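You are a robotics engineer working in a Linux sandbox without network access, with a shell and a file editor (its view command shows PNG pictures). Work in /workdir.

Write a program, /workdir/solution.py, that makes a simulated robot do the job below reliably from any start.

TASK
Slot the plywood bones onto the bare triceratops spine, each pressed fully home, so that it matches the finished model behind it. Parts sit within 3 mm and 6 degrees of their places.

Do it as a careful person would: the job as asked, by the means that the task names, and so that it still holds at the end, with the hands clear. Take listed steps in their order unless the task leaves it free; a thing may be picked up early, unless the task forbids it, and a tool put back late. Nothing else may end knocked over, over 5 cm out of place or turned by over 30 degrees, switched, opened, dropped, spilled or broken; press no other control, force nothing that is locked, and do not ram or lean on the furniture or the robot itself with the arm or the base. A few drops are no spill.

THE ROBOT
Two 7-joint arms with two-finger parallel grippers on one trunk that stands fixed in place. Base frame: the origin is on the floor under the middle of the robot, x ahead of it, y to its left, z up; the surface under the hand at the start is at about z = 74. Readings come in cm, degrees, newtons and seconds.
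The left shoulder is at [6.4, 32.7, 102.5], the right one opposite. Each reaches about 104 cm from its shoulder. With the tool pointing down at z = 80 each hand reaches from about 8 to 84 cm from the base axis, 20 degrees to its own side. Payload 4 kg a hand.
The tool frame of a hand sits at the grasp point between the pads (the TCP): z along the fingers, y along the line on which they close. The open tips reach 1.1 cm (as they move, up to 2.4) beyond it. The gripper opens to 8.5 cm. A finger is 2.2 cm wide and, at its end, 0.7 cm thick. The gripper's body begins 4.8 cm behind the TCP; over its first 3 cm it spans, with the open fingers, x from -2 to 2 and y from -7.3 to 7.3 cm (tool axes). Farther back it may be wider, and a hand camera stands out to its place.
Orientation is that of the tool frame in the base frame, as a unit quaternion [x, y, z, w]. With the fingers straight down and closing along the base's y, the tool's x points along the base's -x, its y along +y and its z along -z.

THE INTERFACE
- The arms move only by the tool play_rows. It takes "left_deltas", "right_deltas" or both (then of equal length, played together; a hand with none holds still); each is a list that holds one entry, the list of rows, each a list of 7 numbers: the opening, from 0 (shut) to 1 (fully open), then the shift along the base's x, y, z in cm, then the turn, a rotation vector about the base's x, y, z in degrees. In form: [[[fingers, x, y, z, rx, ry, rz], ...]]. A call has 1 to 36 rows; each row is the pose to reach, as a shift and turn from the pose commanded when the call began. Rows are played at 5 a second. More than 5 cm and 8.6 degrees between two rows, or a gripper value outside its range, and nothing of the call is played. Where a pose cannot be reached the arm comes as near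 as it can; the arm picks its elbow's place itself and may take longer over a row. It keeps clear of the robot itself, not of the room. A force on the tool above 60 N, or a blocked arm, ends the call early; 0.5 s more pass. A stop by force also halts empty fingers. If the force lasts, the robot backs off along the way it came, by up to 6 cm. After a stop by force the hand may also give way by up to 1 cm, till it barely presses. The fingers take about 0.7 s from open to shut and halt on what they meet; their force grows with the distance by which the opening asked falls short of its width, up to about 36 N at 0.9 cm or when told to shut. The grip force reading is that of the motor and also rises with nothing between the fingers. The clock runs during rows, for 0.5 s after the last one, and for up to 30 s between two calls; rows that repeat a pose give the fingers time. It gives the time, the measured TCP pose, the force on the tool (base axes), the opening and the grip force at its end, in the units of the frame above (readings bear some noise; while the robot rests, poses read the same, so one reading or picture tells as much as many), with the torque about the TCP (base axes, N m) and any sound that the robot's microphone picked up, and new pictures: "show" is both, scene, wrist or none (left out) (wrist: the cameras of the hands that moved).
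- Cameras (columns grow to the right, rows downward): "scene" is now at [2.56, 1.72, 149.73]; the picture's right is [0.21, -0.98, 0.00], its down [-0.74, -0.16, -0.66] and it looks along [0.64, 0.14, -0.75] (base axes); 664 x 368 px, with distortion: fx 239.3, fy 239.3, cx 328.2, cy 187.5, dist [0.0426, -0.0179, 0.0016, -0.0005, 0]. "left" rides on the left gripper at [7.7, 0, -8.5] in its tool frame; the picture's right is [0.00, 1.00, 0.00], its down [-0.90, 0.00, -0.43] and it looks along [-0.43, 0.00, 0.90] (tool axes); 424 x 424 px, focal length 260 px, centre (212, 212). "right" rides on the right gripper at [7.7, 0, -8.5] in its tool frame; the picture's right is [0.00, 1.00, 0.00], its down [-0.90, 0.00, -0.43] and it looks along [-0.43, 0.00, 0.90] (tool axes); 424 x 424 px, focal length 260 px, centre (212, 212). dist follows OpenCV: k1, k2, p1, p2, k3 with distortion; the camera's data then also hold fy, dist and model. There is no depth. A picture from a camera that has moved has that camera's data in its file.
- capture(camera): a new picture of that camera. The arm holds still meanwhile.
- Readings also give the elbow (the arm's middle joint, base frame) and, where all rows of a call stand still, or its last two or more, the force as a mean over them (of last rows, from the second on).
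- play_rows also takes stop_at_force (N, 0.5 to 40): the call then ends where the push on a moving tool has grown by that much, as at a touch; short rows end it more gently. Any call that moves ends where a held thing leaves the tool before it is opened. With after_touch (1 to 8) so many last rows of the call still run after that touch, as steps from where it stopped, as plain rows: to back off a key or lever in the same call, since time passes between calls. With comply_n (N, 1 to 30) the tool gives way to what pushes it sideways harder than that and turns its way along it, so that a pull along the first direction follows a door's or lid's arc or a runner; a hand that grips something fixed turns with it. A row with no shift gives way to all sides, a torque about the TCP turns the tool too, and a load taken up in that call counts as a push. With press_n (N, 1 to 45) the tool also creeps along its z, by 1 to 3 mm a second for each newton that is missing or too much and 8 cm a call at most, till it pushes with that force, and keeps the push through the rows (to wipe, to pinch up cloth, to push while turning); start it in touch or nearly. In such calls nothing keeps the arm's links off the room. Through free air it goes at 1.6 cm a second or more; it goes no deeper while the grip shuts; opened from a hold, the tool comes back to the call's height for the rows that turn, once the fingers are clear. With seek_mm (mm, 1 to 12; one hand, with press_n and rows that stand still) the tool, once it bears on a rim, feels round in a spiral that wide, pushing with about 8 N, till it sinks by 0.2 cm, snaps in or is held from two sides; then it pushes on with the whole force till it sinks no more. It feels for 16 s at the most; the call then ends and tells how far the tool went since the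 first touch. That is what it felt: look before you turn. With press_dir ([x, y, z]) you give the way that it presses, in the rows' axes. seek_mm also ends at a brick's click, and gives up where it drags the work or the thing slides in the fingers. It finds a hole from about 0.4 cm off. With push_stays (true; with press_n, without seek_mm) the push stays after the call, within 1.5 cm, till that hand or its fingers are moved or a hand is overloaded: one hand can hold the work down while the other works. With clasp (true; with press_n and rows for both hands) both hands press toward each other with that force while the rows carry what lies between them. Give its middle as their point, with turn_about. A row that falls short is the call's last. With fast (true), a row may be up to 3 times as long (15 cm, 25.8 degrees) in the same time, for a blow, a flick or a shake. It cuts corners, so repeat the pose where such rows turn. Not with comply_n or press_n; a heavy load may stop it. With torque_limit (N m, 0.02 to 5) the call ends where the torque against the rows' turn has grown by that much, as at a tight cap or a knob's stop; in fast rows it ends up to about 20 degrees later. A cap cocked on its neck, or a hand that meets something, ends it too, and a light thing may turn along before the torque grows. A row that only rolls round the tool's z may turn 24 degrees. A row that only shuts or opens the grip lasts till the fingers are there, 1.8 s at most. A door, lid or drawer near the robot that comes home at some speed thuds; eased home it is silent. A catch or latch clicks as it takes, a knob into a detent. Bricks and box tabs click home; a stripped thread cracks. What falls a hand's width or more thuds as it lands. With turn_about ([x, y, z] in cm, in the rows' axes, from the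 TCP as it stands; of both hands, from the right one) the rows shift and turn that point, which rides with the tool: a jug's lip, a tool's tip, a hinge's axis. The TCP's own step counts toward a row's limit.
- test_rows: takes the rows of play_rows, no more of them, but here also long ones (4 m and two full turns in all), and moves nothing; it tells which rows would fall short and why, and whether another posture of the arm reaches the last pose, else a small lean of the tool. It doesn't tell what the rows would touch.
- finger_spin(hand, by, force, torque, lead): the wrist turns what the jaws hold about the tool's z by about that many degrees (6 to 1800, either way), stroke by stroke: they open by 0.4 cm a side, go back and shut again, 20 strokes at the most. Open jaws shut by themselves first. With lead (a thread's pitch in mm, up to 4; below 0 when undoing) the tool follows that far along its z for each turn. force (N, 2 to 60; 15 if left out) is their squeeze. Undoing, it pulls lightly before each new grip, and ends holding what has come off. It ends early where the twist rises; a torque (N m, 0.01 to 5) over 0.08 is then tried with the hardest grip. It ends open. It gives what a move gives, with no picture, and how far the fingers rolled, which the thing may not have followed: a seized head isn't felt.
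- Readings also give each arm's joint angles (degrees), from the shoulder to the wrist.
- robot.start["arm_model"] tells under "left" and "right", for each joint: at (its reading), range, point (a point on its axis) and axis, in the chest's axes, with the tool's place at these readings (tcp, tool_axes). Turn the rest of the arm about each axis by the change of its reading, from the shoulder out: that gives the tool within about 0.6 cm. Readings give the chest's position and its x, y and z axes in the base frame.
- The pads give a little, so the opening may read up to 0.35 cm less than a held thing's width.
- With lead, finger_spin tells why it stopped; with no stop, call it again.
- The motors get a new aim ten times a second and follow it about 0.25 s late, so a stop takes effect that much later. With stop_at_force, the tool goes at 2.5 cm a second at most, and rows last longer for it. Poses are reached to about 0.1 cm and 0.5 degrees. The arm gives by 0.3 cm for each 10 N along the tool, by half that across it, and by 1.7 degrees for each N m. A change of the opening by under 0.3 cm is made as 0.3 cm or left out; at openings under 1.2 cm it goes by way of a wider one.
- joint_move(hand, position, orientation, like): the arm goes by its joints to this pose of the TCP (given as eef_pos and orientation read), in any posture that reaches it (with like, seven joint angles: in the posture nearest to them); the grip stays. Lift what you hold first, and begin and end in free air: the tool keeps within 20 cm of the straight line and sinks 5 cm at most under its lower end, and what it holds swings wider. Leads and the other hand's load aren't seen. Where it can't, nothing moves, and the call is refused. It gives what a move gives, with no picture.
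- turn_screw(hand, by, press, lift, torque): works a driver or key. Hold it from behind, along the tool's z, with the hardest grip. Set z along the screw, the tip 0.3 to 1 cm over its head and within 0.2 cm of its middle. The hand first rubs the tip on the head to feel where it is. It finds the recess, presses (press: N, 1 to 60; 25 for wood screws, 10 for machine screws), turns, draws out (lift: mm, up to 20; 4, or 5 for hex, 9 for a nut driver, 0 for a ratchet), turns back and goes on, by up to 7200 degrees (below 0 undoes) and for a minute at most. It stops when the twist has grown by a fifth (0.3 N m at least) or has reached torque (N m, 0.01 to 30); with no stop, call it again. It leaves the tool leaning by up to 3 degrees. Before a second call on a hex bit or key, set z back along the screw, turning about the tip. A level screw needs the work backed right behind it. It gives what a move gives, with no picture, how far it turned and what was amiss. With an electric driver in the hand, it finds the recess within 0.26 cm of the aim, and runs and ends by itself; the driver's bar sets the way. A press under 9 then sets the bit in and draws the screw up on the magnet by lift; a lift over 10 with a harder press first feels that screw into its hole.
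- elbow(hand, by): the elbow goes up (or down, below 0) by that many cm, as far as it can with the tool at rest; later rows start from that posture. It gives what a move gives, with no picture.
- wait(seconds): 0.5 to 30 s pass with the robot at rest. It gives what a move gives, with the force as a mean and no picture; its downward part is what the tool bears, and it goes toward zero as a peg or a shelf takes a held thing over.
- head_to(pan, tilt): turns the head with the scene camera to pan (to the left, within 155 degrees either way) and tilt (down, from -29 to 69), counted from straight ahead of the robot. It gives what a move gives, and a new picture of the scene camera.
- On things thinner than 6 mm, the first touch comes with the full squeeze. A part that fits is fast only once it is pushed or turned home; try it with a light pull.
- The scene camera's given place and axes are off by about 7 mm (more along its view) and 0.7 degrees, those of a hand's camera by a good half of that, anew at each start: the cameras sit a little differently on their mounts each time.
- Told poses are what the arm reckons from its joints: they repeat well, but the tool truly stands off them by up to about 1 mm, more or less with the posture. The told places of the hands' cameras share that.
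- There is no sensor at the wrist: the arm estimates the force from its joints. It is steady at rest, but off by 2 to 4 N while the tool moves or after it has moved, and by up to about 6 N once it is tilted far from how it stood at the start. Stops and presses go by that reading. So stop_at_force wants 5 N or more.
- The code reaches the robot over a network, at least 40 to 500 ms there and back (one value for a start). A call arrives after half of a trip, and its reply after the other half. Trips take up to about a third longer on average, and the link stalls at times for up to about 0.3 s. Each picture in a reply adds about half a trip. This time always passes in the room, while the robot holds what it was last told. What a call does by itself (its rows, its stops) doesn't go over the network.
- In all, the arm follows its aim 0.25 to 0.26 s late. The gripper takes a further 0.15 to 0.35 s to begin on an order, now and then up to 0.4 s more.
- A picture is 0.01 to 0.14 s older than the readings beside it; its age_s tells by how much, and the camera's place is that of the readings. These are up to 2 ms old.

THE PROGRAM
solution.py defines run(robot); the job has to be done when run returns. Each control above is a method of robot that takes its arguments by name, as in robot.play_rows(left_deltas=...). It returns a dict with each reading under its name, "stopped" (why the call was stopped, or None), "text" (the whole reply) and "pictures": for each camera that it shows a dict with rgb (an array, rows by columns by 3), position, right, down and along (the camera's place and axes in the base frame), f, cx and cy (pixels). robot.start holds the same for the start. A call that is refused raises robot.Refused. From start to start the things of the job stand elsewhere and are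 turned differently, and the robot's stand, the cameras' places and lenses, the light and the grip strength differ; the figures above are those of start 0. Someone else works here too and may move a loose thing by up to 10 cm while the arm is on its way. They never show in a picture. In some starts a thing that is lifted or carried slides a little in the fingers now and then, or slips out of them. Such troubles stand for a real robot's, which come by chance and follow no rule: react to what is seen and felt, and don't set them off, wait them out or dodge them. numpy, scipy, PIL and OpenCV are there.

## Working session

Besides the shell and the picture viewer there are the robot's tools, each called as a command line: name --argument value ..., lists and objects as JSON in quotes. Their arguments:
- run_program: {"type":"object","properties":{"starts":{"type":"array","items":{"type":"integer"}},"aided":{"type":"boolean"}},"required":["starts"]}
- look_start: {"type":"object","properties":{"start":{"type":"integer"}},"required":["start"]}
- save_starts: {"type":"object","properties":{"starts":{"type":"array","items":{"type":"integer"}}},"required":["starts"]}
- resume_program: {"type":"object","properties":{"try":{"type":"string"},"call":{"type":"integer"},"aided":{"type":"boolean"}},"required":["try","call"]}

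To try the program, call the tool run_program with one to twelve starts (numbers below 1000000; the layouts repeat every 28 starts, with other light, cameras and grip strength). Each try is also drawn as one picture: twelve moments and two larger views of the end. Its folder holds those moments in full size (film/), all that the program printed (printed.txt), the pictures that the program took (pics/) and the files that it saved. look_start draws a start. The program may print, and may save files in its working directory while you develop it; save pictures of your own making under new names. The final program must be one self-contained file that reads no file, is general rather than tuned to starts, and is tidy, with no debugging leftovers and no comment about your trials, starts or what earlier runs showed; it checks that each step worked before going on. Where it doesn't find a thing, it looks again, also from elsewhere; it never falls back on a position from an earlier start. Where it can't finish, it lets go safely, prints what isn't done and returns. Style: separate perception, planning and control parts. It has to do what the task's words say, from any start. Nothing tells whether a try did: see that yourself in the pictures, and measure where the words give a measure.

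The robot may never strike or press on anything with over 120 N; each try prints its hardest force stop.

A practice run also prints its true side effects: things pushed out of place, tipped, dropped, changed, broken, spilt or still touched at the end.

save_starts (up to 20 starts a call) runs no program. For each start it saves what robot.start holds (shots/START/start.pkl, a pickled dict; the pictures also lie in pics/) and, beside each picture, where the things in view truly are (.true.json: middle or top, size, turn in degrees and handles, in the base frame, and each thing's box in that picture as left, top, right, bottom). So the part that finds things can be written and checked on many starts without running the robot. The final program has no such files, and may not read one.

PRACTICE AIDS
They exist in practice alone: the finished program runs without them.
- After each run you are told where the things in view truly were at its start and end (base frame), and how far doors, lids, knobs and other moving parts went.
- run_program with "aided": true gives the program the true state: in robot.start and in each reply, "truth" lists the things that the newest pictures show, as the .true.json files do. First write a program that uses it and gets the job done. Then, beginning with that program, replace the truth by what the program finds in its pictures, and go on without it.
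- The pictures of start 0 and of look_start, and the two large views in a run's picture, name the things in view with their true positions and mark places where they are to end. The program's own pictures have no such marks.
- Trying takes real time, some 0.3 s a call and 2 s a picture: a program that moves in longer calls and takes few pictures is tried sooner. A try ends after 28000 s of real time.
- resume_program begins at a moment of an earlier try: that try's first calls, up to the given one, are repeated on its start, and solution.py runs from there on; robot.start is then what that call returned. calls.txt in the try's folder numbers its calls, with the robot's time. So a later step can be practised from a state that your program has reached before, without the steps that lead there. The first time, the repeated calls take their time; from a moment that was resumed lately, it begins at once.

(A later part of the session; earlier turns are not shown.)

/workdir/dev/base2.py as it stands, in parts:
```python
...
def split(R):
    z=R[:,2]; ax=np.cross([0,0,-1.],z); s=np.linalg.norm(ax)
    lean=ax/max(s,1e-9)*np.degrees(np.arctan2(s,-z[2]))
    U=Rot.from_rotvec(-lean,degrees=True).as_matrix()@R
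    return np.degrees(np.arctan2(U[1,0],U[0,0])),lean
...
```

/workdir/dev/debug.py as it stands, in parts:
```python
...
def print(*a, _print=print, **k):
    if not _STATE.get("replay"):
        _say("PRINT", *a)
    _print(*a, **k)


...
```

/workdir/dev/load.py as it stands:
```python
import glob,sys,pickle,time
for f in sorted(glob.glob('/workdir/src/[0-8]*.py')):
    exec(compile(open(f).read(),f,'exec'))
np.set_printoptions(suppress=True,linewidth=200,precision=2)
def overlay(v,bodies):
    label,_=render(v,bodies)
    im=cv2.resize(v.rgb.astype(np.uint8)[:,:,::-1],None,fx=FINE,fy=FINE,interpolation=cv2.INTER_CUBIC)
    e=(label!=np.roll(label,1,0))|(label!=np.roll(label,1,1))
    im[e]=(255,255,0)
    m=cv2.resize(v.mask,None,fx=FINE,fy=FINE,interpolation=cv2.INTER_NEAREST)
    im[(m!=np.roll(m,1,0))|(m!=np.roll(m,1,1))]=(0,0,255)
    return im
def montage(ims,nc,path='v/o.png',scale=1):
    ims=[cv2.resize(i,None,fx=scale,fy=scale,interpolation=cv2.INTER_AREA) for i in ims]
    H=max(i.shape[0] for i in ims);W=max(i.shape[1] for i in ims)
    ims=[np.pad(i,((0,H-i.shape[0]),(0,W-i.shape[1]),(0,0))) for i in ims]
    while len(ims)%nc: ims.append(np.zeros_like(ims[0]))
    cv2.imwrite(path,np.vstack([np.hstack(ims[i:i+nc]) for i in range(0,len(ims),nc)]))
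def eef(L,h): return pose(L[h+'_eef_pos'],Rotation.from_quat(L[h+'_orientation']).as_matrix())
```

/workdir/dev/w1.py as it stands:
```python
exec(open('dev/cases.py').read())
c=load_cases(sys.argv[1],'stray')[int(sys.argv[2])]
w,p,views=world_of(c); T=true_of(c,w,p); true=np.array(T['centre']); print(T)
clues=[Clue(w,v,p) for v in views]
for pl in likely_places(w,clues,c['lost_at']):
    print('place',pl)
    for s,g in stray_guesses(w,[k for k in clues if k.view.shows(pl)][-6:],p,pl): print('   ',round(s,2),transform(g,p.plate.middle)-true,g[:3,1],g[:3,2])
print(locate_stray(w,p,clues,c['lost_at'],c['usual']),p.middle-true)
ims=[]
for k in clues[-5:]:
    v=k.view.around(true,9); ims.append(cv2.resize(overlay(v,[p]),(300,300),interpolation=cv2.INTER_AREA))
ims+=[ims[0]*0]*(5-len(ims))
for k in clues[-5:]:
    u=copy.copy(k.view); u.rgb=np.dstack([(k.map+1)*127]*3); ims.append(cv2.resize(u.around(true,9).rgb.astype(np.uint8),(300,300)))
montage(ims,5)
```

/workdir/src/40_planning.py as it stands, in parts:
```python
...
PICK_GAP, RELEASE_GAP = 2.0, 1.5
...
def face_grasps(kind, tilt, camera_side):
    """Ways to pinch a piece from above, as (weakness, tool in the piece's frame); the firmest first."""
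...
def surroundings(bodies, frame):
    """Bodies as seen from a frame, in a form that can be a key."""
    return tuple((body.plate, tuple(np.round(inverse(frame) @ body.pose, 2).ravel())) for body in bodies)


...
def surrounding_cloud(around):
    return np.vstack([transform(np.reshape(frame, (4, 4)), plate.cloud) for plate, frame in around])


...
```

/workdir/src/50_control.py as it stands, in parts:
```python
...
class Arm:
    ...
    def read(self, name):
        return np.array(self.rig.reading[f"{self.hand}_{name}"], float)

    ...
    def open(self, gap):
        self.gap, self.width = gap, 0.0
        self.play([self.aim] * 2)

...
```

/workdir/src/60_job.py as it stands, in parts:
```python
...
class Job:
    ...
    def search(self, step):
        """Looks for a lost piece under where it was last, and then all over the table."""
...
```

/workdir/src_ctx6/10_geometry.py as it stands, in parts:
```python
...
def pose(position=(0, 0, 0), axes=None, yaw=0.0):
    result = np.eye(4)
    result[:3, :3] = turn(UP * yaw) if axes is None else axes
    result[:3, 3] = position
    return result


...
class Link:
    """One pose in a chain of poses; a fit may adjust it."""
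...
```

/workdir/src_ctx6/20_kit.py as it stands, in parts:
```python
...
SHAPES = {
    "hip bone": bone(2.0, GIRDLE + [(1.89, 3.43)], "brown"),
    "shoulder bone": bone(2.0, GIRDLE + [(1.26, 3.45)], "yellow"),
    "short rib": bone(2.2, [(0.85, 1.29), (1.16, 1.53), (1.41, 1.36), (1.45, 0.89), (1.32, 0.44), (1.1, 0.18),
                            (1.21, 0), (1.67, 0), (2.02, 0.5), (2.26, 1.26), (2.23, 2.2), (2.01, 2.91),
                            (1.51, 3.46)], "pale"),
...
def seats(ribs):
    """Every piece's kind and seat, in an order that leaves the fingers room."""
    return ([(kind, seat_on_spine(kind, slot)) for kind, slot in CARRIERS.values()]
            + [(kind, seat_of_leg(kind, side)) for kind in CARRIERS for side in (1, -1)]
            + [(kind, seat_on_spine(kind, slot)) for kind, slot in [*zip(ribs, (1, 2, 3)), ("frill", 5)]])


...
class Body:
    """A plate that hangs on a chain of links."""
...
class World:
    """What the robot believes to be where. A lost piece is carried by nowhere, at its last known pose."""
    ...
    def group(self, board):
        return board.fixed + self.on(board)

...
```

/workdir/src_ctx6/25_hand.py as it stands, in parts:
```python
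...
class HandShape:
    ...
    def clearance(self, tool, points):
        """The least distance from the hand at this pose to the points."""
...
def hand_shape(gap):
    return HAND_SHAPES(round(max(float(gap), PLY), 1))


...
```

```bash
cd /workdir && export OMP_NUM_THREADS=1 OPENBLAS_NUM_THREADS=1 && python3 dev/x2.py 013_start76 1 | head -5; python3 dev/w1.py 013_start76 0 | tail -1; cp v/o.png v/a.png; grep -n "PRINT\|DROP" runs/013_start90/trace.txt | head -18 | cut -c1-120;  n=$(grep -n "PRINT foreleg: the left arm" runs/013_start90/trace.txt | head -1 | cut -d: -f1); sed -n "$((n-30)),$((n+22))p" runs/013_start90/trace.txt | grep -v "#.*capture\|= True\|fit \[\|> observe\|> locate " | cut -c1-260
```

```text
{'left': 0, 'right': 0} 15.792822377428422
5824
6.1 right 3.6465225398596974 [-0.37 -0.99  5.93] [ 0.04 -0.02 -1.  ] False None None 30
6.1 right 3.6465225398596974 [-0.37 -1.59  5.93] [ 0.04 -0.02 -1.  ] False None None 30
6.1 right 3.697619047619048 [-0.41 -0.98  5.3 ] [ 0.04 -0.02 -1.  ] False None None 30
0.5826899551049565 [-0.03 -0.09  0.02]
187:PRINT shoulder bone: the piece slipped out of the left hand
315:    DROP
320:PRINT hind leg: the piece slipped out of the right hand
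460:PRINT hind leg: the fingers did not find it in its holder
650:    DROP
655:PRINT foreleg: the piece slipped out of the right hand
719:PRINT foreleg: the left arm did not get to its goal
737:PRINT foreleg: the left arm did not get to its goal
755:PRINT foreleg: the left arm did not get to its goal
773:PRINT foreleg: the left arm did not get to its goal
791:PRINT foreleg: the left arm did not get to its goal
809:PRINT foreleg: the left arm did not get to its goal
827:PRINT foreleg: the left arm did not get to its goal
845:PRINT foreleg: the left arm did not get to its goal
936:    DROP
941:PRINT long rib: the piece slipped out of the left hand
1084:    DROP
1089:PRINT short rib: the piece slipped out of the left hand
      > locate_stray  foreleg   
        stray 0.82 [54.4   1.38 77.01] normal [ 0.03 -0.01 -1.  ] ERR [-0.1   0.08 -0.09] tilt 91/90
        = 0.8228472119002134 cpu 6.1
    = None cpu 10.0
  > pick_up  foreleg
    > plan_pickup   foreleg [ 5.1 -3.5  2.9] 
      right cost 10.6 edge w3.3 wk5.5 at [-0.05 -2.01  7.4 ] fwd [-0.85  0.5   0.15] dir [ 0.64 -0.6  -0.48] in [-5.8   5.37  4.31] out [-4.54  1.65  2.64]
      =  cpu 24.0
    #251 t815 r 14r [47.1   4.28 93.08] F [-1.3 -0.6  0.2] gap 8.5 [89, 60, 41, 73, 25, 74, -115] 
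    #252 t816 r 2r [47.1   4.28 93.08] F [-1.1 -0.6  0.4] gap 4.79 [89, 60, 41, 73, 25, 74, -115] 
    #253 t822 r 18r [47.12  4.25 83.32] F [-2.1  1.4  1.9] gap 4.79 [88, 69, 39, 73, 23, 68, -121] 
    #254 t827 r 15r [52.89 -1.07 79.06] F [-3.9  2.8 -0.1] gap 4.79 [82, 72, 41, 78, 24, 56, -122] 
    #255 t829 r 2r [52.89 -1.06 79.08] F [-3.8  2.9 -0.1] gap 3.31 [82, 72, 41, 78, 24, 56, -122] 
    #256 t838 r 33r [48.37  0.58 93.89] F [-2.8  0.7 -2.4] gap 3.28 [89, 57, 44, 80, 27, 68, -115] 
    holds foreleg right tilt 99 tool in piece [-0.05 -2.01  7.4 ] pad 1.1
    = None cpu 24.0
  > regrasp  foreleg
    relay 3.4 face w0.6 wk0.0 at [-0.78  0.    0.29] fwd [0.87 0.   0.5 ] [-0.31  0.91 -0.26] [-0.31 -0.91 -0.26]
    > hand_over  foreleg  [ 45.9   0.6 104.9]
      #257 t852 r 22r [46.09 -1.35 97.52] F [ 0.5  2.5 -3.9] gap 3.28 [-10, 51, -24, 95, -58, 73, 26] 
      #258 t854 l 2r [ 35.29  52.02 104.93] F [0.2 0.3 1.6] gap 2.05 [-155, -22, -96, 98, -23, 81, 30] 
      #260 t859 l 21r [ 43.07  14.6  108.9 ] F [ 0.3  0.3 -1.3] gap 2.05 [-167, -26, -134, 118, -73, 104, 142] 
      #262 t862 l 6r [ 49.53  13.97 108.11] F [ 0.9 -1.3 -1.6] gap 2.05 [-175, -43, -149, 85, -70, 118, 130] 
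      TROUBLE the left arm did not get to its goal
    TROUBLE the left arm did not get to its goal
  TROUBLE the left arm did not get to its goal
PRINT foreleg: the left arm did not get to its goal
> recover 
  > get_clear  left
  > get_clear  right
> advance  foreleg
  > regrasp  foreleg
    relay 3.4 face w0.6 wk0.0 at [-0.78  0.    0.29] fwd [0.87 0.   0.5 ] [-0.31  0.91 -0.26] [-0.31 -0.91 -0.26]
    > hand_over  foreleg  [ 45.9   0.6 104.9]
      #263 t875 l 23r [ 35.27  51.92 104.98] F [-0.9 -1.3  2.1] gap 2.05 [-153, -30, -85, 98, -30, 85, 38] 
      #264 t876 r 3r [46.09 -1.35 97.53] F [-1.2  2.6 -2.7] gap 3.24 [-10, 51, -24, 95, -58, 73, 26] 
      #265 t878 l 2r [ 35.27  51.92 104.99] F [-0.9 -1.4  2. ] gap 2.05 [-153, -30, -85, 98, -30, 85, 38] 
      #267 t883 l 21r [ 43.05  14.51 108.94] F [ 0.7  0.7 -2.6] gap 2.05 [-168, -26, -135, 118, -73, 104, 142] 
      #269 t886 l 6r [ 49.43  13.95 108.17] F [ 1.   0.1 -0.8] gap 2.05 [-175, -42, -149, 85, -71, 118, 129] 
      TROUBLE the left arm did not get to its goal
    TROUBLE the left arm did not get to its goal
  TROUBLE the left arm did not get to its goal
PRINT foreleg: the left arm did not get to its goal
> recover 
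  > get_clear  left
  > get_clear  right
> advance  foreleg
```

View /workdir/v/a.png

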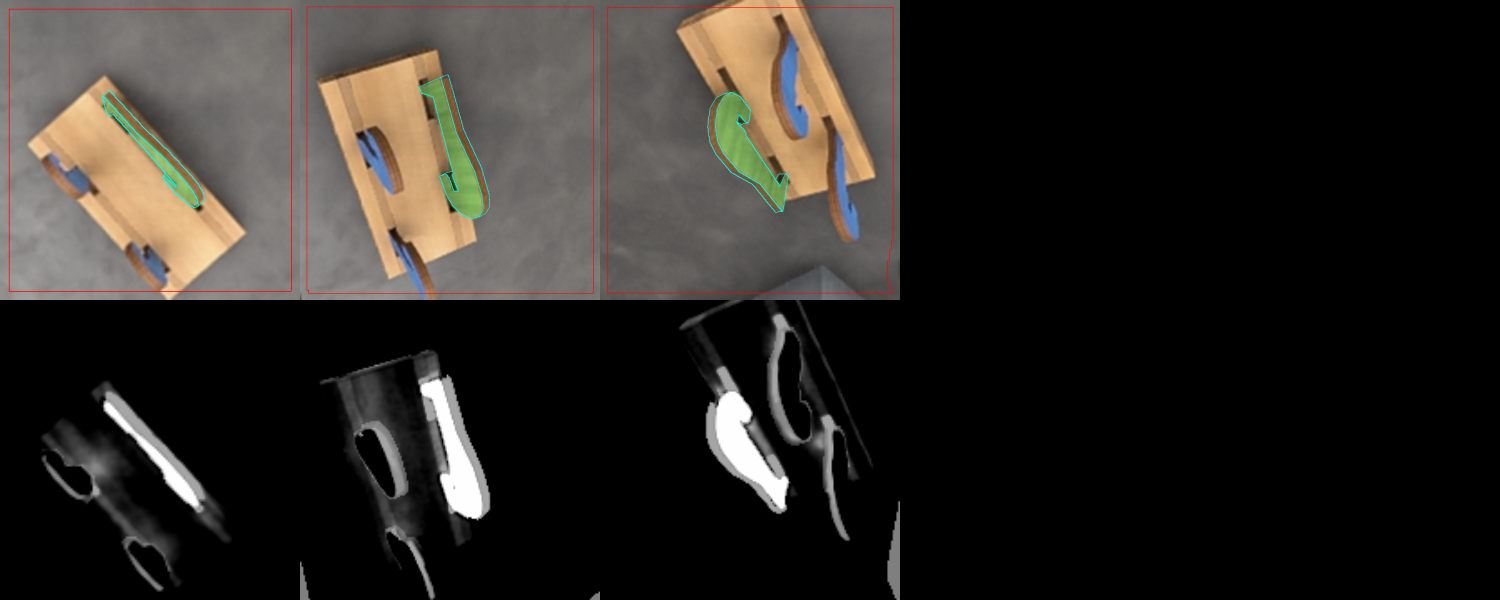

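```bash
cd /workdir && cat > dev/x5.py <<'E'
import glob,re,numpy as np,collections
H=collections.Counter(); worst=[]
for f in sorted(glob.glob('/workdir/runs/01[123]*/trace.txt')):
    J={'l':[],'r':[]};P=[]
    for l in open(f):
        m=re.search(r't(\d+) ([lr]) \S+ \[([^]]*)\] F .* \[([-0-9, ]+)\]',l)
        if m and int(m.group(1))>25:
            p=np.array(m.group(3).split(),float); j=np.array(m.group(4).split(','),int); J[m.group(2)].append(j)
            if abs(p[0]-35.4)<.5 and abs(abs(p[1])-52)<.5: P.append(j); H[j[0]//20*20]+=1
    A=np.array(J['l']+J['r']); P=np.array(P)
    print(f.split('/')[3],'all j1',A[:,0].min(),A[:,0].max(),'j2',A[:,1].min(),'j3',A[:,2].min(),A[:,2].max(),'| park j1',P[:,0].min(),P[:,0].max(),'j2',P[:,1].min(),P[:,1].max())
print(sorted(H.items()))
E
python3 dev/x5.py; grep -n " l [0-9]*r" runs/013_start90/trace.txt | sed -E 's/F \[[^]]*\]//' | awk -F: '$1>440 && $1<700' | cut -c1-120 | head -30
```

```text
011_start30 all j1 -61 61 j2 -13 j3 -60 40 | park j1 -61 -8 j2 6 8
011_start33 all j1 -49 75 j2 -4 j3 -100 58 | park j1 -49 17 j2 6 8
011_start36 all j1 -49 54 j2 1 j3 -55 28 | park j1 -40 -8 j2 6 7
011_start38 all j1 -49 39 j2 2 j3 -56 36 | park j1 -49 -12 j2 6 7
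011_start41 all j1 -39 48 j2 -1 j3 -68 21 | park j1 -39 -25 j2 6 7
011_start44 all j1 -48 53 j2 -22 j3 -47 50 | park j1 -48 2 j2 6 7
012_start57 all j1 -74 54 j2 -13 j3 -80 42 | park j1 -66 4 j2 6 9
012_start59 all j1 -35 91 j2 -1 j3 -37 110 | park j1 -27 22 j2 6 10
012_start60 all j1 -45 122 j2 -14 j3 -69 113 | park j1 -44 34 j2 6 25
012_start62 all j1 -58 45 j2 -4 j3 -79 67 | park j1 -58 3 j2 6 8
012_start63 all j1 -51 62 j2 6 j3 -44 45 | park j1 -51 2 j2 6 7
012_start65 all j1 -47 48 j2 0 j3 -56 27 | park j1 -47 -16 j2 6 7
012_start67 all j1 -42 48 j2 -20 j3 -76 64 | park j1 -40 21 j2 6 10
012_start68 all j1 -90 63 j2 -15 j3 -78 73 | park j1 -68 27 j2 6 12
012_start70 all j1 -28 52 j2 1 j3 -39 29 | park j1 -28 -13 j2 6 6
012_start71 all j1 -39 50 j2 -3 j3 -44 57 | park j1 -36 16 j2 6 8
012_start73 all j1 -43 64 j2 0 j3 -45 55 | park j1 -43 14 j2 6 8
012_start74 all j1 -71 47 j2 -10 j3 -84 44 | park j1 -71 5 j2 6 10
013_start75 all j1 -54 48 j2 -1 j3 -85 56 | park j1 -54 15 j2 6 8
013_start76 all j1 -34 42 j2 -2 j3 -35 71 | park j1 -34 26 j2 6 11
013_start77 all j1 -36 54 j2 -1 j3 -65 45 | park j1 -28 6 j2 6 7
013_start78 all j1 -42 46 j2 -10 j3 -36 30 | park j1 -42 -9 j2 6 7
013_start79 all j1 -58 43 j2 -12 j3 -58 46 | park j1 -58 -1 j2 6 8
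013_start80 all j1 -52 176 j2 -69 j3 -78 132 | park j1 -52 82 j2 -22 12
013_start81 all j1 -54 64 j2 4 j3 -65 50 | park j1 -31 11 j2 6 8
013_start82 all j1 -62 38 j2 -15 j3 -68 40 | park j1 -62 2 j2 6 9
013_start83 all j1 -31 36 j2 4 j3 -61 35 | park j1 -31 -4 j2 6 6
013_start84 all j1 -37 57 j2 -1 j3 -41 38 | park j1 -37 -8 j2 6 7
013_start85 all j1 -41 54 j2 -21 j3 -65 43 | park j1 -31 -3 j2 6 6
013_start90 all j1 -175 89 j2 -57 j3 -149 51 | park j1 -156 11 j2 -30 16
[(np.int64(-160), 18), (np.int64(-100), 3), (np.int64(-80), 14), (np.int64(-60), 58), (np.int64(-40), 401), (np.int64(-20), 219), (np.int64(0), 85), (np.int64(20), 25), (np.int64(80), 4)]
467:      #164 t509 l 3r [ 35.34  51.98 104.97]  gap 1.48 [-86, 16, -67, 97, 15, 77, -17] 
512:      #180 t583 l 2r [ 35.31  51.99 104.93]  gap 2.02 [-86, 16, -67, 97, 15, 77, -17] 
514:      #182 t588 l 15r [ 35.28   7.82 111.85]  gap 2.02 [-86, -57, -32, 126, -77, 109, -64] 
515:      #183 t589 l 0relbow [ 35.28   7.84 111.86]  gap 2.02 [-86, -57, -32, 126, -77, 109, -64] 
517:      #185 t592 l 9r [ 48.13  10.75 113.13]  gap 2.02 [-140, -37, -105, 77, -69, 118, -72] 
523:      #187 t600 l 7r [ 46.89   6.27 106.06]  gap 2.02 [-138, -34, -118, 89, -66, 101, -69] 
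524:      #188 t604 l 15r [ 46.14   2.59 102.03]  gap 2.02 [-133, -37, -119, 94, -70, 96, -67] 
525:      #189 t606 l 2r [ 46.19   2.62 102.03]  gap 0.61 [-133, -37, -119, 94, -70, 96, -67] 
533:    #193 t621 l 21r [ 51.2   12.84 101.93]  gap 0.61 [-129, -33, -130, 76, -23, 81, 48] 
534:    #194 t624 l 10r [ 57.12  14.96 102.29]  gap 0.61 [-133, -41, -139, 62, -6, 85, 92] 
545:    #198 t637 l 20r [56.97 14.77 90.56]  gap 0.61 [-131, -47, -140, 75, -7, 68, 89] 
556:      #201 t644 l 18r [56.82 14.21 87.87]  gap 0.61 [-131, -49, -141, 76, -9, 65, 89] 
557:      #202 t645 l 2r [56.83 14.22 87.84]  gap 0.61 [-131, -49, -141, 76, -9, 64, 90] 
558:      #203 t646 l 2r [56.78 14.25 87.74]  gap 0.61 [-131, -48, -141, 76, -9, 64, 90]  heard: snap
559:      #204 t648 l 4r [56.79 14.23 87.76]  gap 0.61 [-131, -49, -141, 76, -9, 64, 90] 
562:    #205 t650 l 2r [56.79 14.23 87.76]  gap 1.48 [-131, -49, -141, 76, -9, 64, 90] 
565:        #206 t652 l 7r [56.73 14.23 94.18]  gap 1.48 [-131, -44, -140, 71, -7, 73, 90] 
591:    #214 t678 l 22r [ 35.33  52.01 104.98]  gap 1.48 [-156, -21, -98, 98, -22, 80, 28] 
594:      #216 t686 l 17r [51.14 12.8  99.64]  gap 8.5 [-120, -45, -87, 108, -79, 89, -86] 
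595:      #217 t689 l 0relbow [51.14 12.87 99.62]  gap 8.5 [-137, -21, -130, 108, -59, 57, -98] 
664:      #240 t750 l 21r [ 53.07   6.83 104.71]  gap 8.5 [-146, -29, -145, 77, -41, 80, 20] 
665:      #241 t754 l 17r [ 54.34   2.54 108.13]  gap 8.5 [-151, -41, -149, 47, -42, 104, 109] 
673:        #243 t761 l 21r [ 35.96  50.24 105.08]  gap 8.5 [-153, -22, -97, 97, -22, 82, 31] 
674:        #244 t762 l 3r [ 35.31  51.93 104.92]  gap 8.5 [-155, -22, -96, 98, -22, 81, 30] 
```

```bash
cd /workdir && export OMP_NUM_THREADS=1 OPENBLAS_NUM_THREADS=1 && cat > dev/x6.py <<'E'
exec(open('dev/cases.py').read())
w=World(); w.spine.link.pose=pose()
S=seats(('middle rib','long rib','short rib'))
for idx in (2,3,4,5):
    kind,seat=S[idx]
    for name,skip in (('all others',[idx]),('no ribs',[idx,6,7,8]),('no frill',[idx,9])):
        bodies=w.spine.fixed+[Body(SHAPES[k],[Link(s)]) for i,(k,s) in enumerate(S) if i not in skip]
        around=surrounding_cloud(surroundings(bodies,seat))
        out=[]
        for tilt in range(-45,46,15):
            c=[(hand_shape(RELEASE_GAP).clearance(t,around),wk) for side in (1,-1) for wk,t in face_grasps(kind,tilt,side)]
            out.append(f"{tilt}:{max(c)[0]:.2f}/{max(c)[1]:.1f}" if c else '')
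        print(kind,idx,name,*out)
E
python3 dev/x6.py
```

```text
hind leg 2 all others -45:1.15/2.0 -30:1.15/2.2 -15:1.15/2.2 0:1.15/2.1 15:0.52/2.1 30:0.08/1.3 45:-0.31/1.3
hind leg 2 no ribs -45:1.15/2.0 -30:1.15/2.2 -15:1.15/2.2 0:1.15/2.1 15:0.52/2.1 30:0.08/1.3 45:-0.31/1.3
hind leg 2 no frill -45:1.15/2.0 -30:1.15/2.2 -15:1.15/2.2 0:1.15/2.1 15:0.52/2.1 30:0.08/1.3 45:-0.31/1.3
hind leg 3 all others -45:1.15/2.0 -30:1.15/2.2 -15:1.15/2.2 0:1.15/2.1 15:0.52/2.1 30:0.08/1.3 45:-0.31/1.3
hind leg 3 no ribs -45:1.15/2.0 -30:1.15/2.2 -15:1.15/2.2 0:1.15/2.1 15:0.52/2.1 30:0.08/1.3 45:-0.31/1.3
hind leg 3 no frill -45:1.15/2.0 -30:1.15/2.2 -15:1.15/2.2 0:1.15/2.1 15:0.52/2.1 30:0.08/1.3 45:-0.31/1.3
foreleg 4 all others -45:-0.30/1.9 -30:-0.07/1.8 -15:0.05/1.6 0:0.10/1.6 15:-0.49/1.4 30:-0.52/1.7 45:-0.38/1.6
foreleg 4 no ribs -45:-0.16/1.4 -30:-0.07/1.8 -15:0.05/1.6 0:0.10/1.6 15:-0.49/1.4 30:-0.52/1.7 45:-0.38/1.6
foreleg 4 no frill -45:-0.30/1.9 -30:0.02/1.8 -15:0.19/1.5 0:0.80/2.0 15:0.84/1.6 30:0.62/1.9 45:0.31/1.4
foreleg 5 all others -45:-0.30/1.9 -30:-0.07/1.8 -15:0.05/1.6 0:0.10/1.6 15:-0.49/1.4 30:-0.52/1.7 45:-0.42/1.6
foreleg 5 no ribs -45:-0.16/1.4 -30:-0.07/1.8 -15:0.05/1.6 0:0.10/1.6 15:-0.49/1.4 30:-0.52/1.7 45:-0.42/1.6
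foreleg 5 no frill -45:-0.30/1.9 -30:0.02/1.8 -15:0.19/1.5 0:0.80/2.0 15:0.84/1.6 30:0.62/1.9 45:0.31/1.4
```

```bash
cd /workdir && wc -l src/*.py && cat src/60_job.py
```

```text
    26 src/00_head.py
   140 src/10_geometry.py
   204 src/20_kit.py
    67 src/25_hand.py
   325 src/30_perception.py
   145 src/35_estimation.py
   213 src/36_strays.py
   418 src/40_planning.py
   352 src/45_regrasping.py
   152 src/50_control.py
   551 src/60_job.py
  2593 total
# ======================================================================================
# The job
# ======================================================================================

CUBE = np.array(list(itertools.product((-1, 1), repeat=3)))
ATTEMPTS = 9
LIKELY, PLAUSIBLE = 0.45, 0.25


class Step:
    """A seat, the piece that is to fill it, and the tool poses that have been tried on that while it lay loose."""

    def __init__(self, kind, seat):
        self.kind, self.seat = kind, seat
        self.piece, self.failed = None, []
        self.snapped = self.done = False


class Job:
    def __init__(self, robot):
        self.rig, self.world = Rig(robot), World()
        self.arms = [Arm(self.rig, hand) for hand in HANDS]
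        self.steps = []

    def partner(self, arm):
        return self.arms[1 - self.arms.index(arm)]

    # ---- getting about

    def travel(self, arm, goal):
        """Takes a hand over everything to a pose, or to the ceiling over it."""
        other = self.partner(arm)
        legs = route(self.world, arm, arm.aim, goal)
        if arm_gap(arm.model, legs, other.model.spheres(other.aim)) < ARM_CLEARANCE and not other.width:
            other.follow(route(self.world, other, other.aim, other.model.park))
        if not arm.follow(legs, 3.0 if arm.width else 4.5):
            raise Trouble(f"the {arm.hand} arm did not get to its goal")
        arm.raise_elbow()

    def park(self, arm):
        self.travel(arm, arm.model.park)

    def straighten(self, arm):
        """Parks an arm in the posture that the plans count on."""
        if not arm.unwind(arm.model.park, PARK_POSTURE):
            self.park(arm)
            arm.unwind(arm.model.park, PARK_POSTURE)

    def withdraw(self, arm):
        """Rises straight, and then on to the ceiling."""
        clear = shifted(arm.aim, UP * LOW_HOVER)
        arm.follow(arm.line(clear) + route(self.world, arm, clear, clear), 2.0)

    def get_clear(self, arm):
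        """Feels a hand's way up to the ceiling, backing off from what it meets."""
        for attempt in range(4):
            if arm.feel(route(self.world, arm, arm.aim, arm.aim)):
                return
            arm.feel(arm.line(arm.aim @ pose((0, 0, -3))), 2 * TOUCH)

    # ---- looking

    def look(self, arm):
        view, other = View(arm.picture(), arm.mount), self.partner(arm)
        own = arm.shape
        view.hide(transform(arm.link.pose, own.corners[:own.seen_by_own_camera]), 4 if arm.calibrated else 14)
        view.hide(transform(other.link.pose, other.shape.corners), 3)
        centres, radii = other.model.spheres(other.link.pose)
        view.hide(centres[:13, None] + 0.8 * radii[:13, None, None] * CUBE, 0)
        return view

    def look_at(self, arm, target, preference, distances):
        """A view of a point from a viewpoint of that kind, or None."""
        arm.gap = FULL_GAP
        tool = vantage(self.world, arm, target, distances, preference)
        if tool is None:
            return None
        self.travel(arm, tool)
        return self.look(arm)

    def overview(self):
        """Finds the boards that are not known, with the head camera."""
        for pan, tilt, least in ((0, 50, 0.1), (15, 42, 0.1), (-15, 42, 0.1), (0, 46, -0.2)):
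            picture = self.rig.call("head_to", pan=pan, tilt=tilt)["pictures"]["scene"]
            survey(self.world, View(picture, Link()), least)
            if all(board.found for board in self.world.boards):
                return
        raise Trouble("not found: " + ", ".join(board.name for board in self.world.boards if not board.found))

    def visit(self, arm, board, preference, distances=(30, 35, 40)):
        """Looks at a board and measures it. Returns the view, or None."""
        view = self.look_at(arm, board.link.pose[:3, 3] + UP * (3 if board in self.world.holders else 7), preference, distances)
        return view if view and locate(self.world, board, view, ARM_PLAY if arm.calibrated else MOUNT_PLAY) else None

    def find(self, arm, board):
        """Looks for a board from several sides, and then over the whole table."""
        board.not_at = []
        for attempt in range(5):
            if attempt:
                for each in self.arms:
                    self.park(each)
                board.found = False
                board.not_at.append(board.link.pose)
                self.overview()
            if any(self.visit(arm, board, from_above(arm.model, roll), (34, 40)) for roll in (-60, 60)):
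                return
        raise Trouble(f"the {board.name} is not to be seen")

    def prepare(self, arm):
        """Measures how a hand's camera sits on its mount."""
        spine = self.world.spine
        for attempt in range(3):
            holder = min(self.world.holders, key=lambda board: np.linalg.norm(board.link.pose[:3, 3] - arm.model.shoulder))
            sightings = []
            for board, roll in ((holder, -70), (holder, 70), (spine, 20), (spine, None)):
                preference = facing(spine.link.pose[:3, 1], 40) if roll is None else from_above(arm.model, roll)
                view = self.visit(arm, board, preference)
                if view:
                    sightings.append((view, board))
                elif roll is not None:
                    self.find(arm, board)
            if len(sightings) >= 3 and calibrate(self.world, arm.mount, sightings):
                arm.calibrated = True
                return
        raise Trouble(f"the {arm.hand} camera's pictures do not agree")

    def read_model(self):
        """The order of the ribs on the finished model, from tail to head."""
        model, totals = self.world.model, {}
        for arm, elevation in itertools.product(self.arms[::-1], (24, 36)):
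            view = self.visit(arm, model, facing(model.link.pose[:3, 1], elevation), (30, 36, 42, 50))
            if view:
                for ribs, evidence in rib_evidence(self.world, view).items():
                    totals[ribs] = totals.get(ribs, 0) + evidence
                best, second = sorted(totals, key=totals.get)[:-3:-1]
                self.world.dress_model(best)
                if totals[best] - totals[second] > 12:
                    return best
        if not totals:
            model.found = False
            model.not_at.append(model.link.pose)
            raise Trouble("the finished model is not to be seen")
        return best

    # ---- taking a piece from its holder

    def sight(self, arm, board, tool):
        """Looks at a board from over a pose of the tool. Tells whether it still stands where it was."""
        was, arm.gap = board.link.pose, FULL_GAP
        self.travel(arm, shifted(tool, UP * 12))
        if not locate(self.world, board, self.look(arm), ARM_PLAY):
            self.find(arm, board)
        distance, angle = separation(was, board.link.pose)
        return distance < 1 and angle < 4

    def pinch(self, arm, tool):
        """Comes down from above and shuts the fingers there. Tells whether they hold plywood."""
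        arm.open(PICK_GAP)
        if arm.feel(descent(self.world, arm, tool)) and arm.grasp():
            return True
        arm.open(PICK_GAP)
        self.withdraw(arm)
        return False

    def slide(self, board, goal, arm, handle):
        """Slides a board along the table, by something that stands on it."""
        if self.sight(arm, board, board.link.pose @ handle) and self.pinch(arm, board.link.pose @ handle):
            arm.feel(arm.line(shifted(goal @ handle, UP * 0.1)), 25)
            arm.relax()
            arm.open(PICK_GAP)
            board.link.pose, origin = arm.tool @ inverse(handle), board.origin
            self.withdraw(arm)
            self.sight(arm, board, arm.aim @ pose((0, 0, 9)))
            board.origin = origin

    def make_room(self):
        """Slides boards a little nearer where the steps ahead are out of easy reach."""
        for attempt in range(3):
            slide = plan_slide(self.world, self.arms, [(step.kind, step.seat) for step in self.steps if not step.piece])
            if slide is None:
                return
            self.slide(*slide)

    def take(self, step):
        for attempt in range(4):
            plan = plan_step(self.world, self.arms, step.kind, step.seat)
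            if plan is None or plan.cost > 2 * AWKWARD:
                self.make_room()
                plan = plan_step(self.world, self.arms, step.kind, step.seat)
            if plan is None:
                step.piece = stock(self.world, step.kind)[0]
                return step.piece.pass_to(self.world.table)
            arm, piece = plan.arm, plan.piece
            if self.sight(arm, piece.carrier, piece.pose @ plan.grasp):
                break
        else:
            raise Trouble("its holder does not stay in one place")
        step.piece = piece
        if not self.pinch(arm, piece.pose @ plan.grasp):
            piece.pass_to(self.world.nowhere)
            raise Trouble("the fingers did not find it in its holder")
        piece.put(arm, inverse(plan.grasp))
        piece.seat = plan.seat
        arm.follow(arm.line(shifted(arm.aim, UP * (HOLDER_DEPTH + 0.4))), 0.8)

    # ---- getting back a piece that is loose

    def observe(self, piece, target, preference, distances):
        """A list with a clue to a lost piece, if either hand can get such a view of the target."""
        for arm in sorted(self.arms, key=lambda arm: np.linalg.norm(target - arm.model.shoulder)):
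            self.park(self.partner(arm))
            view = self.look_at(arm, target, preference, distances)
            if view:
                for board in [*self.world.holders, self.world.spine]:
                    if np.linalg.norm((board.link.pose[:3, 3] - target)[:2]) < 22 and view.shows(board.link.pose[:3, 3]):
                        locate(self.world, board, view, ARM_PLAY)
                view.slack.pose = np.eye(4)
                return [Clue(self.world, view, piece)]
        return []

    def examine(self, step, clues, place, lost_at):
        """Adds views of a place from more and more sides. Tells whether they show the lost piece."""
        piece, heading = step.piece, bearing(place)
        usual = [self.world.spine.link.pose @ step.seat, piece.first_place.pose]
        for sides in ((-55, 55), (0, 140), (-140, None)):
            for side in sides:
                preference = (facing(unit(piece.pose[:3, 1] * (1, 1, 0)), 40) if side is None
                              else along(turn(UP * (heading + side)) @ turn((0, 55, 0))[:, 0]))
                clues += self.observe(piece, place, preference, (27, 31, 36))
            rating = locate_stray(self.world, piece, clues, lost_at, usual)
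            if rating > LIKELY and sum(clue.view.shows(piece.middle) for clue in clues) > 2:
                return True
            if rating > PLAUSIBLE:
                place = piece.middle
            elif sides[0] == 0:
                break
        return rating > FAIR

    def search(self, step):
        """Looks for a lost piece under where it was last, and then all over the table."""
        piece, was = step.piece, step.piece.pose
        lost_at, clues, examined = np.r_[piece.middle[:2], TABLE_HEIGHT + 3], [], []
        spots = lattice((38, -45, TABLE_HEIGHT), (90, 45, TABLE_HEIGHT), 30).reshape(-1, 3)
        boards = [board.link.pose[:3, 3] + 2 * UP for board in [*self.world.holders, self.world.spine]]
        for spot in [lost_at] + sorted(spots, key=lambda spot: np.linalg.norm(spot - lost_at)):
            clues += self.observe(piece, spot, along(-UP), (42, 36))
            places = itertools.chain(likely_places(self.world, clues, lost_at) if clues else [], [lost_at], boards)
            place = next((place for place in places if all(np.linalg.norm((place - old)[:2]) > 7 for old in examined)), None)
            if place is not None:
                examined.append(place)
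                if self.examine(step, clues, place, lost_at):
                    return piece.pass_to(self.world.table)
        piece.link.pose = was
        raise Stuck("it is lost")

    def poise(self, plan):
        """Brings the shut fingers to just over a piece. Tells whether they got there."""
        arm, over = plan.arm, shifted(plan.tool, UP)
        self.travel(arm, shifted(over, plan.entry))
        arm.open(0)
        return arm.feel(descent(self.world, arm, shifted(over, plan.entry))) and arm.feel(arm.line(over))

    def draw_out(self, step):
        """Slides a loose piece into the open under a fingertip."""
        piece = step.piece
        plan = plan_drag(self.world, self.arms, piece, step.failed)
        if plan is None:
            raise Stuck("it lies where the fingers cannot get at it")
        arm = plan.arm
        step.failed.append(plan.tool)
        self.park(self.partner(arm))
        piece.pass_to(self.world.nowhere)
        if self.poise(plan):
            arm.feel(arm.line(shifted(plan.tool, -0.4 * UP)), 0.75 * TOUCH)
            pressed = shifted(arm.tool, -0.45 * UP)
            arm.feel(arm.line(pressed, shifted(pressed, plan.leave)), 2.5 * TOUCH)
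            piece.link.pose = shifted(piece.link.pose, (arm.tool - pressed)[:3, 3] * (1, 1, 0))
            arm.feel(arm.line(shifted(arm.tool, UP), shifted(arm.tool, UP + plan.entry)), 2 * TOUCH)

    def pick_up(self, step):
        """Takes hold of a loose piece, and lifts it clear unless it stands in its slot."""
        piece, step.snapped = step.piece, False
        plan = plan_pickup(self.world, self.arms, piece, step.seat, step.failed)
        if plan is None:
            self.draw_out(step)
            raise Trouble("it lay where it could not be gripped")
        arm, outside, slot = plan.arm, shifted(plan.tool, plan.entry), in_slot(self.world, piece, step.seat)
        step.failed.append(plan.tool)
        self.park(self.partner(arm))
        self.travel(arm, outside)
        arm.open(plan.grasp.gap)
        if arm.feel(descent(self.world, arm, outside)) and arm.feel(arm.line(plan.tool)) and arm.grasp(plan.grasp.width):
            piece.put(arm, inverse(plan.grasp.tool))
            piece.seat, freed = slot, shifted(plan.tool, plan.leave)
            if self.can_seat(piece) or arm.feel(arm.line(freed) + route(self.world, arm, freed, freed), 1.5 * TOUCH):
                step.failed.pop()
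                return
            arm.feel(arm.line(*[freed] * bool(arm.aim[2, 3] > freed[2, 3]), plan.tool), 2 * TOUCH)
        piece.pass_to(self.world.nowhere)
        arm.open(plan.grasp.gap)
        if arm.aim[2, 3] < outside[2, 3]:
            arm.feel(arm.line(outside), 2 * TOUCH)
        raise Trouble("it could not be picked up")

    def set_down(self, piece):
        """Lays a held piece on the table."""
        arm = piece.carrier
        tool = free_place(self.world, arm, piece)
        self.travel(arm, tool)
        arm.feel(descent(self.world, arm, tool))
        arm.open(min(arm.width + 4, FULL_GAP))
        piece.pass_to(self.world.nowhere)
        self.get_clear(arm)

    # ---- changing the grasp

    def can_seat(self, piece):
        return piece.seat is not None and seat_cost(self.world, piece.carrier, piece, held_grasp(piece), piece.seat) < np.inf

    def hand_over(self, piece, grasp, frame):
        """Brings a held piece to a pose, where the other hand takes it with that grasp."""
        giver, taker = piece.carrier, self.partner(piece.carrier)
        self.park(taker)
        self.travel(giver, frame @ inverse(piece.link.pose))
        taker.open(grasp.gap)
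        views = [self.look(giver)]
        for tool in stand_offs(taker, piece, grasp):
            self.travel(taker, tool)
            views.append(self.look(taker))
        if not gauge_held(self.world, piece, views, held_grasp(piece).width == PLY):
            self.park(taker)
            self.set_down(piece)
            raise Trouble("it is not to be seen how it lies in the hand")
        held, tool = held_grasp(piece), piece.pose @ grasp.tool
        if not hands_fit(held, grasp, 0.25) or taker.model.strain(tool) == np.inf:
            return
        leaver = taker
        if taker.follow(taker.line(tool @ pose((0, 0, -5.5))), 2.0) and taker.feel(taker.line(tool)) and taker.grasp(grasp.width):
            leaver, piece.seat = giver, None
            piece.put(taker, inverse(grasp.tool))
        leaver.open((held if leaver is giver else grasp).gap)
        leaver.follow(leaver.line(leaver.aim @ pose((0, 0, -6)), leaver.aim @ pose((0, 0, -STAND_OFF))), 1.5)
        self.park(leaver)
        if leaver is taker:
            raise Trouble("the other hand could not take it over")

    def regrasp(self, step):
        """Passes a piece from hand to hand until it is held in a way that suits its seat."""
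        piece = step.piece
        relay = Relay(self.world, self.arms, piece, step.seat)
        for attempt in range(5):
            cost, grasp, frame = relay.plan(piece.carrier, held_grasp(piece))
            if grasp is None:
                break
            self.hand_over(piece, grasp, frame)
        cost, piece.seat = best_seat(self.world, piece.carrier, piece, held_grasp(piece), step.seat)
        if cost == np.inf:
            self.set_down(piece)
            raise Trouble("it cannot be seated the way it is held")

    # ---- putting it on the spine

    def carrier_of(self, kind):
        """The mounted bone that a leg of that kind hangs on, or None."""
        return next((step.piece for step in self.steps if step.done and step.kind == CARRIERS[kind][0]), None)

    def home(self, piece):
        """The tool's pose when the piece that it holds is home."""
        seat = piece.seat
        if piece.kind in CARRIERS:
            bone = self.carrier_of(piece.kind)
            seat = bone.link.pose @ inverse(bone.seat) @ seat
        return self.world.spine.link.pose @ seat @ inverse(piece.link.pose)

    def watch(self, arm, piece):
        """Brings the other hand to where it sees the held piece over its place."""
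        other, home = self.partner(arm), self.home(piece)
        seated = home @ piece.link.pose
        target = transform(seated, slot_end(piece.kind)) + UP * 2.5
        obstacles = [arm.model.spheres(tool) for tool in (arm.aim, home)]
        other.gap = FULL_GAP
        for preference, distances in ((facing(seated[:3, 1], 28), (26, 31, 36)), (anywhere, (30, 38, 46))):
            tool = vantage(self.world, other, target, distances, preference, obstacles)
            if tool is not None:
                return self.travel(other, tool)
        raise Trouble("there is no view of its place")

    def measure(self, arm, piece):
        """Measures the held piece and the spine."""
        other = self.partner(arm)
        views = self.look(arm), self.look(other)
        if gauge(self.world, piece, *views):
            return
        if not any(locate(self.world, self.world.spine, view, ARM_PLAY) for view in views[::-1]):
            self.park(arm)
            self.find(other, self.world.spine)
        elif gauge(self.world, piece, *views):
            return
        raise Trouble("it and its place are not both to be seen")

    def hover(self, arm, piece):
        """Lowers a held piece to just over its slot."""
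        aside = np.zeros(3)
        if piece.kind in CARRIERS:
            aside = -0.6 * np.sign(SLOT_ENDS[piece.kind][0]) * self.world.spine.link.pose[:3, 0]
        for attempt in range(4):
            was = self.home(piece)
            self.travel(arm, shifted(was, aside))
            self.watch(arm, piece)
            self.measure(arm, piece)
            if not self.can_seat(piece):
                raise Trouble("the grasp does not suit its seat")
            if separation(was, self.home(piece))[0] < 2:
                break
        if not arm.feel(descent(self.world, arm, shifted(self.home(piece), aside + UP * LOW_HOVER))):
            raise Trouble("it met something on its way down")

    def press(self, step, arm, home):
        """Presses a piece down and notes whether it snaps. Tells whether it went into its slot."""
        self.rig.snapped = False
        try:
            return arm.press(home)
        finally:
            step.snapped = step.snapped or self.rig.snapped

    def insert(self, step):
        """Feeds a piece from over its slot into it and presses it home."""
        piece, arm = step.piece, step.piece.carrier
        for attempt in range(4):
            for look in range(3):
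                was = self.home(piece)
                self.measure(arm, piece)
                if separation(was, self.home(piece))[0] < 0.35:
                    break
                arm.feel(arm.line(shifted(self.home(piece), UP * LOW_HOVER)))
            home = self.home(piece)
            if self.press(step, arm, home) or step.snapped:
                return
            arm.follow(arm.line(shifted(arm.tool, UP * (home[2, 3] + LOW_HOVER - arm.tool[2, 3]))), 0.8)
        raise Trouble("it does not go into its slot")

    def sits_home(self, arm, piece, tolerance):
        """Takes a hand away from a piece. Tells whether the other hand's camera shows that in its seat."""
        other = self.partner(arm)
        self.withdraw(arm)
        seen = gauge_seated(self.world, piece, self.look(other))
        if not seen:
            self.park(arm)
            view = self.look_at(other, piece.middle, facing(piece.pose[:3, 1], 38), (26, 31, 36))
            seen = view and gauge_seated(self.world, piece, view)
        return seen and np.all(np.array(separation(piece.link.pose, piece.seat)) < tolerance)

    def release(self, step):
        """Lets go of a piece in its slot, presses on its top unless it has snapped, and checks that it is home."""
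        piece, arm = step.piece, step.piece.carrier
        arm.open(RELEASE_GAP)
        piece.put(self.world.spine, piece.seat)
        if not step.snapped and self.sits_home(arm, piece, (0.6, 7)):
            plan = plan_push(self.world, arm, piece)
            if plan and self.poise(plan):
                self.press(step, arm, plan.tool)
        if not step.snapped:
            raise Trouble("it has not snapped home")
        if not self.sits_home(arm, piece, (0.2, 4)):
            raise Trouble("it is not seen to be home")

    # ---- the whole

    def advance(self, step):
        """Carries a step on from wherever its piece is."""
        if step.piece is None:
            self.take(step)
        piece = step.piece
        if piece.carrier in (self.world.nowhere, self.world.spine):
            piece.pass_to(self.world.nowhere)
            self.search(step)
        if piece.carrier is self.world.table:
            piece.seat = in_slot(self.world, piece, step.seat)
            if step.snapped and piece.seat is not None:
                step.done = True
                return piece.put(self.world.spine, piece.seat)
            self.pick_up(step)
        if not self.can_seat(piece):
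            self.regrasp(step)
        if in_slot(self.world, piece, step.seat) is None:
            self.hover(piece.carrier, piece)
        else:
            self.watch(piece.carrier, piece)
        self.insert(step)
        self.release(step)
        step.done = True

    def recover(self):
        """After trouble: notes what the hands no longer hold, and gets them clear of things."""
        for arm in self.arms:
            arm.aim = arm.link.pose = arm.tool
            if not (arm.holding and self.world.on(arm)):
                for piece in self.world.on(arm):
                    piece.pass_to(self.world.nowhere)
                if arm.gap == 0:
                    arm.open(max(arm.width, PLY) + PICK_GAP - PLY)
        for arm in self.arms:
            self.get_clear(arm)

    def persist(self, name, action, attempts):
        """Tries an action again and again. Tells whether it worked."""
        for attempt in range(attempts):
            try:
                if attempt:
                    self.recover()
                action()
                return True
            except Exception as trouble:
                print(f"{name}: {trouble}")
                if isinstance(trouble, Stuck):
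                    break
        return False

    def get_ready(self):
        for arm in self.arms:
            self.straighten(arm)
        self.overview()
        for arm in self.arms:
            if not arm.calibrated:
                self.prepare(arm)
        self.steps = [Step(kind, seat) for kind, seat in seats(self.read_model())]
        self.make_room()

    def empty_hands(self):
        self.recover()
        for arm in self.arms:
            for piece in self.world.on(arm):
                self.set_down(piece)
        for arm in self.arms:
            self.straighten(arm)

    def run(self):
        if not self.persist("getting ready", self.get_ready, 4):
            print("Not done: no piece has been put on the spine.")
        for step in self.steps * 3:
            if not step.done and (step.kind not in CARRIERS or self.carrier_of(step.kind)):
                if not self.persist(step.kind, functools.partial(self.advance, step), ATTEMPTS):
                    self.persist("letting go", self.empty_hands, 3)
        self.persist("parking", lambda: [self.park(arm) for arm in self.arms], 3)
        for step in self.steps:
            if not step.done:
                print(f"Not done: a {step.kind} is not on the spine.")


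def run(robot):
    Job(robot).run()
```

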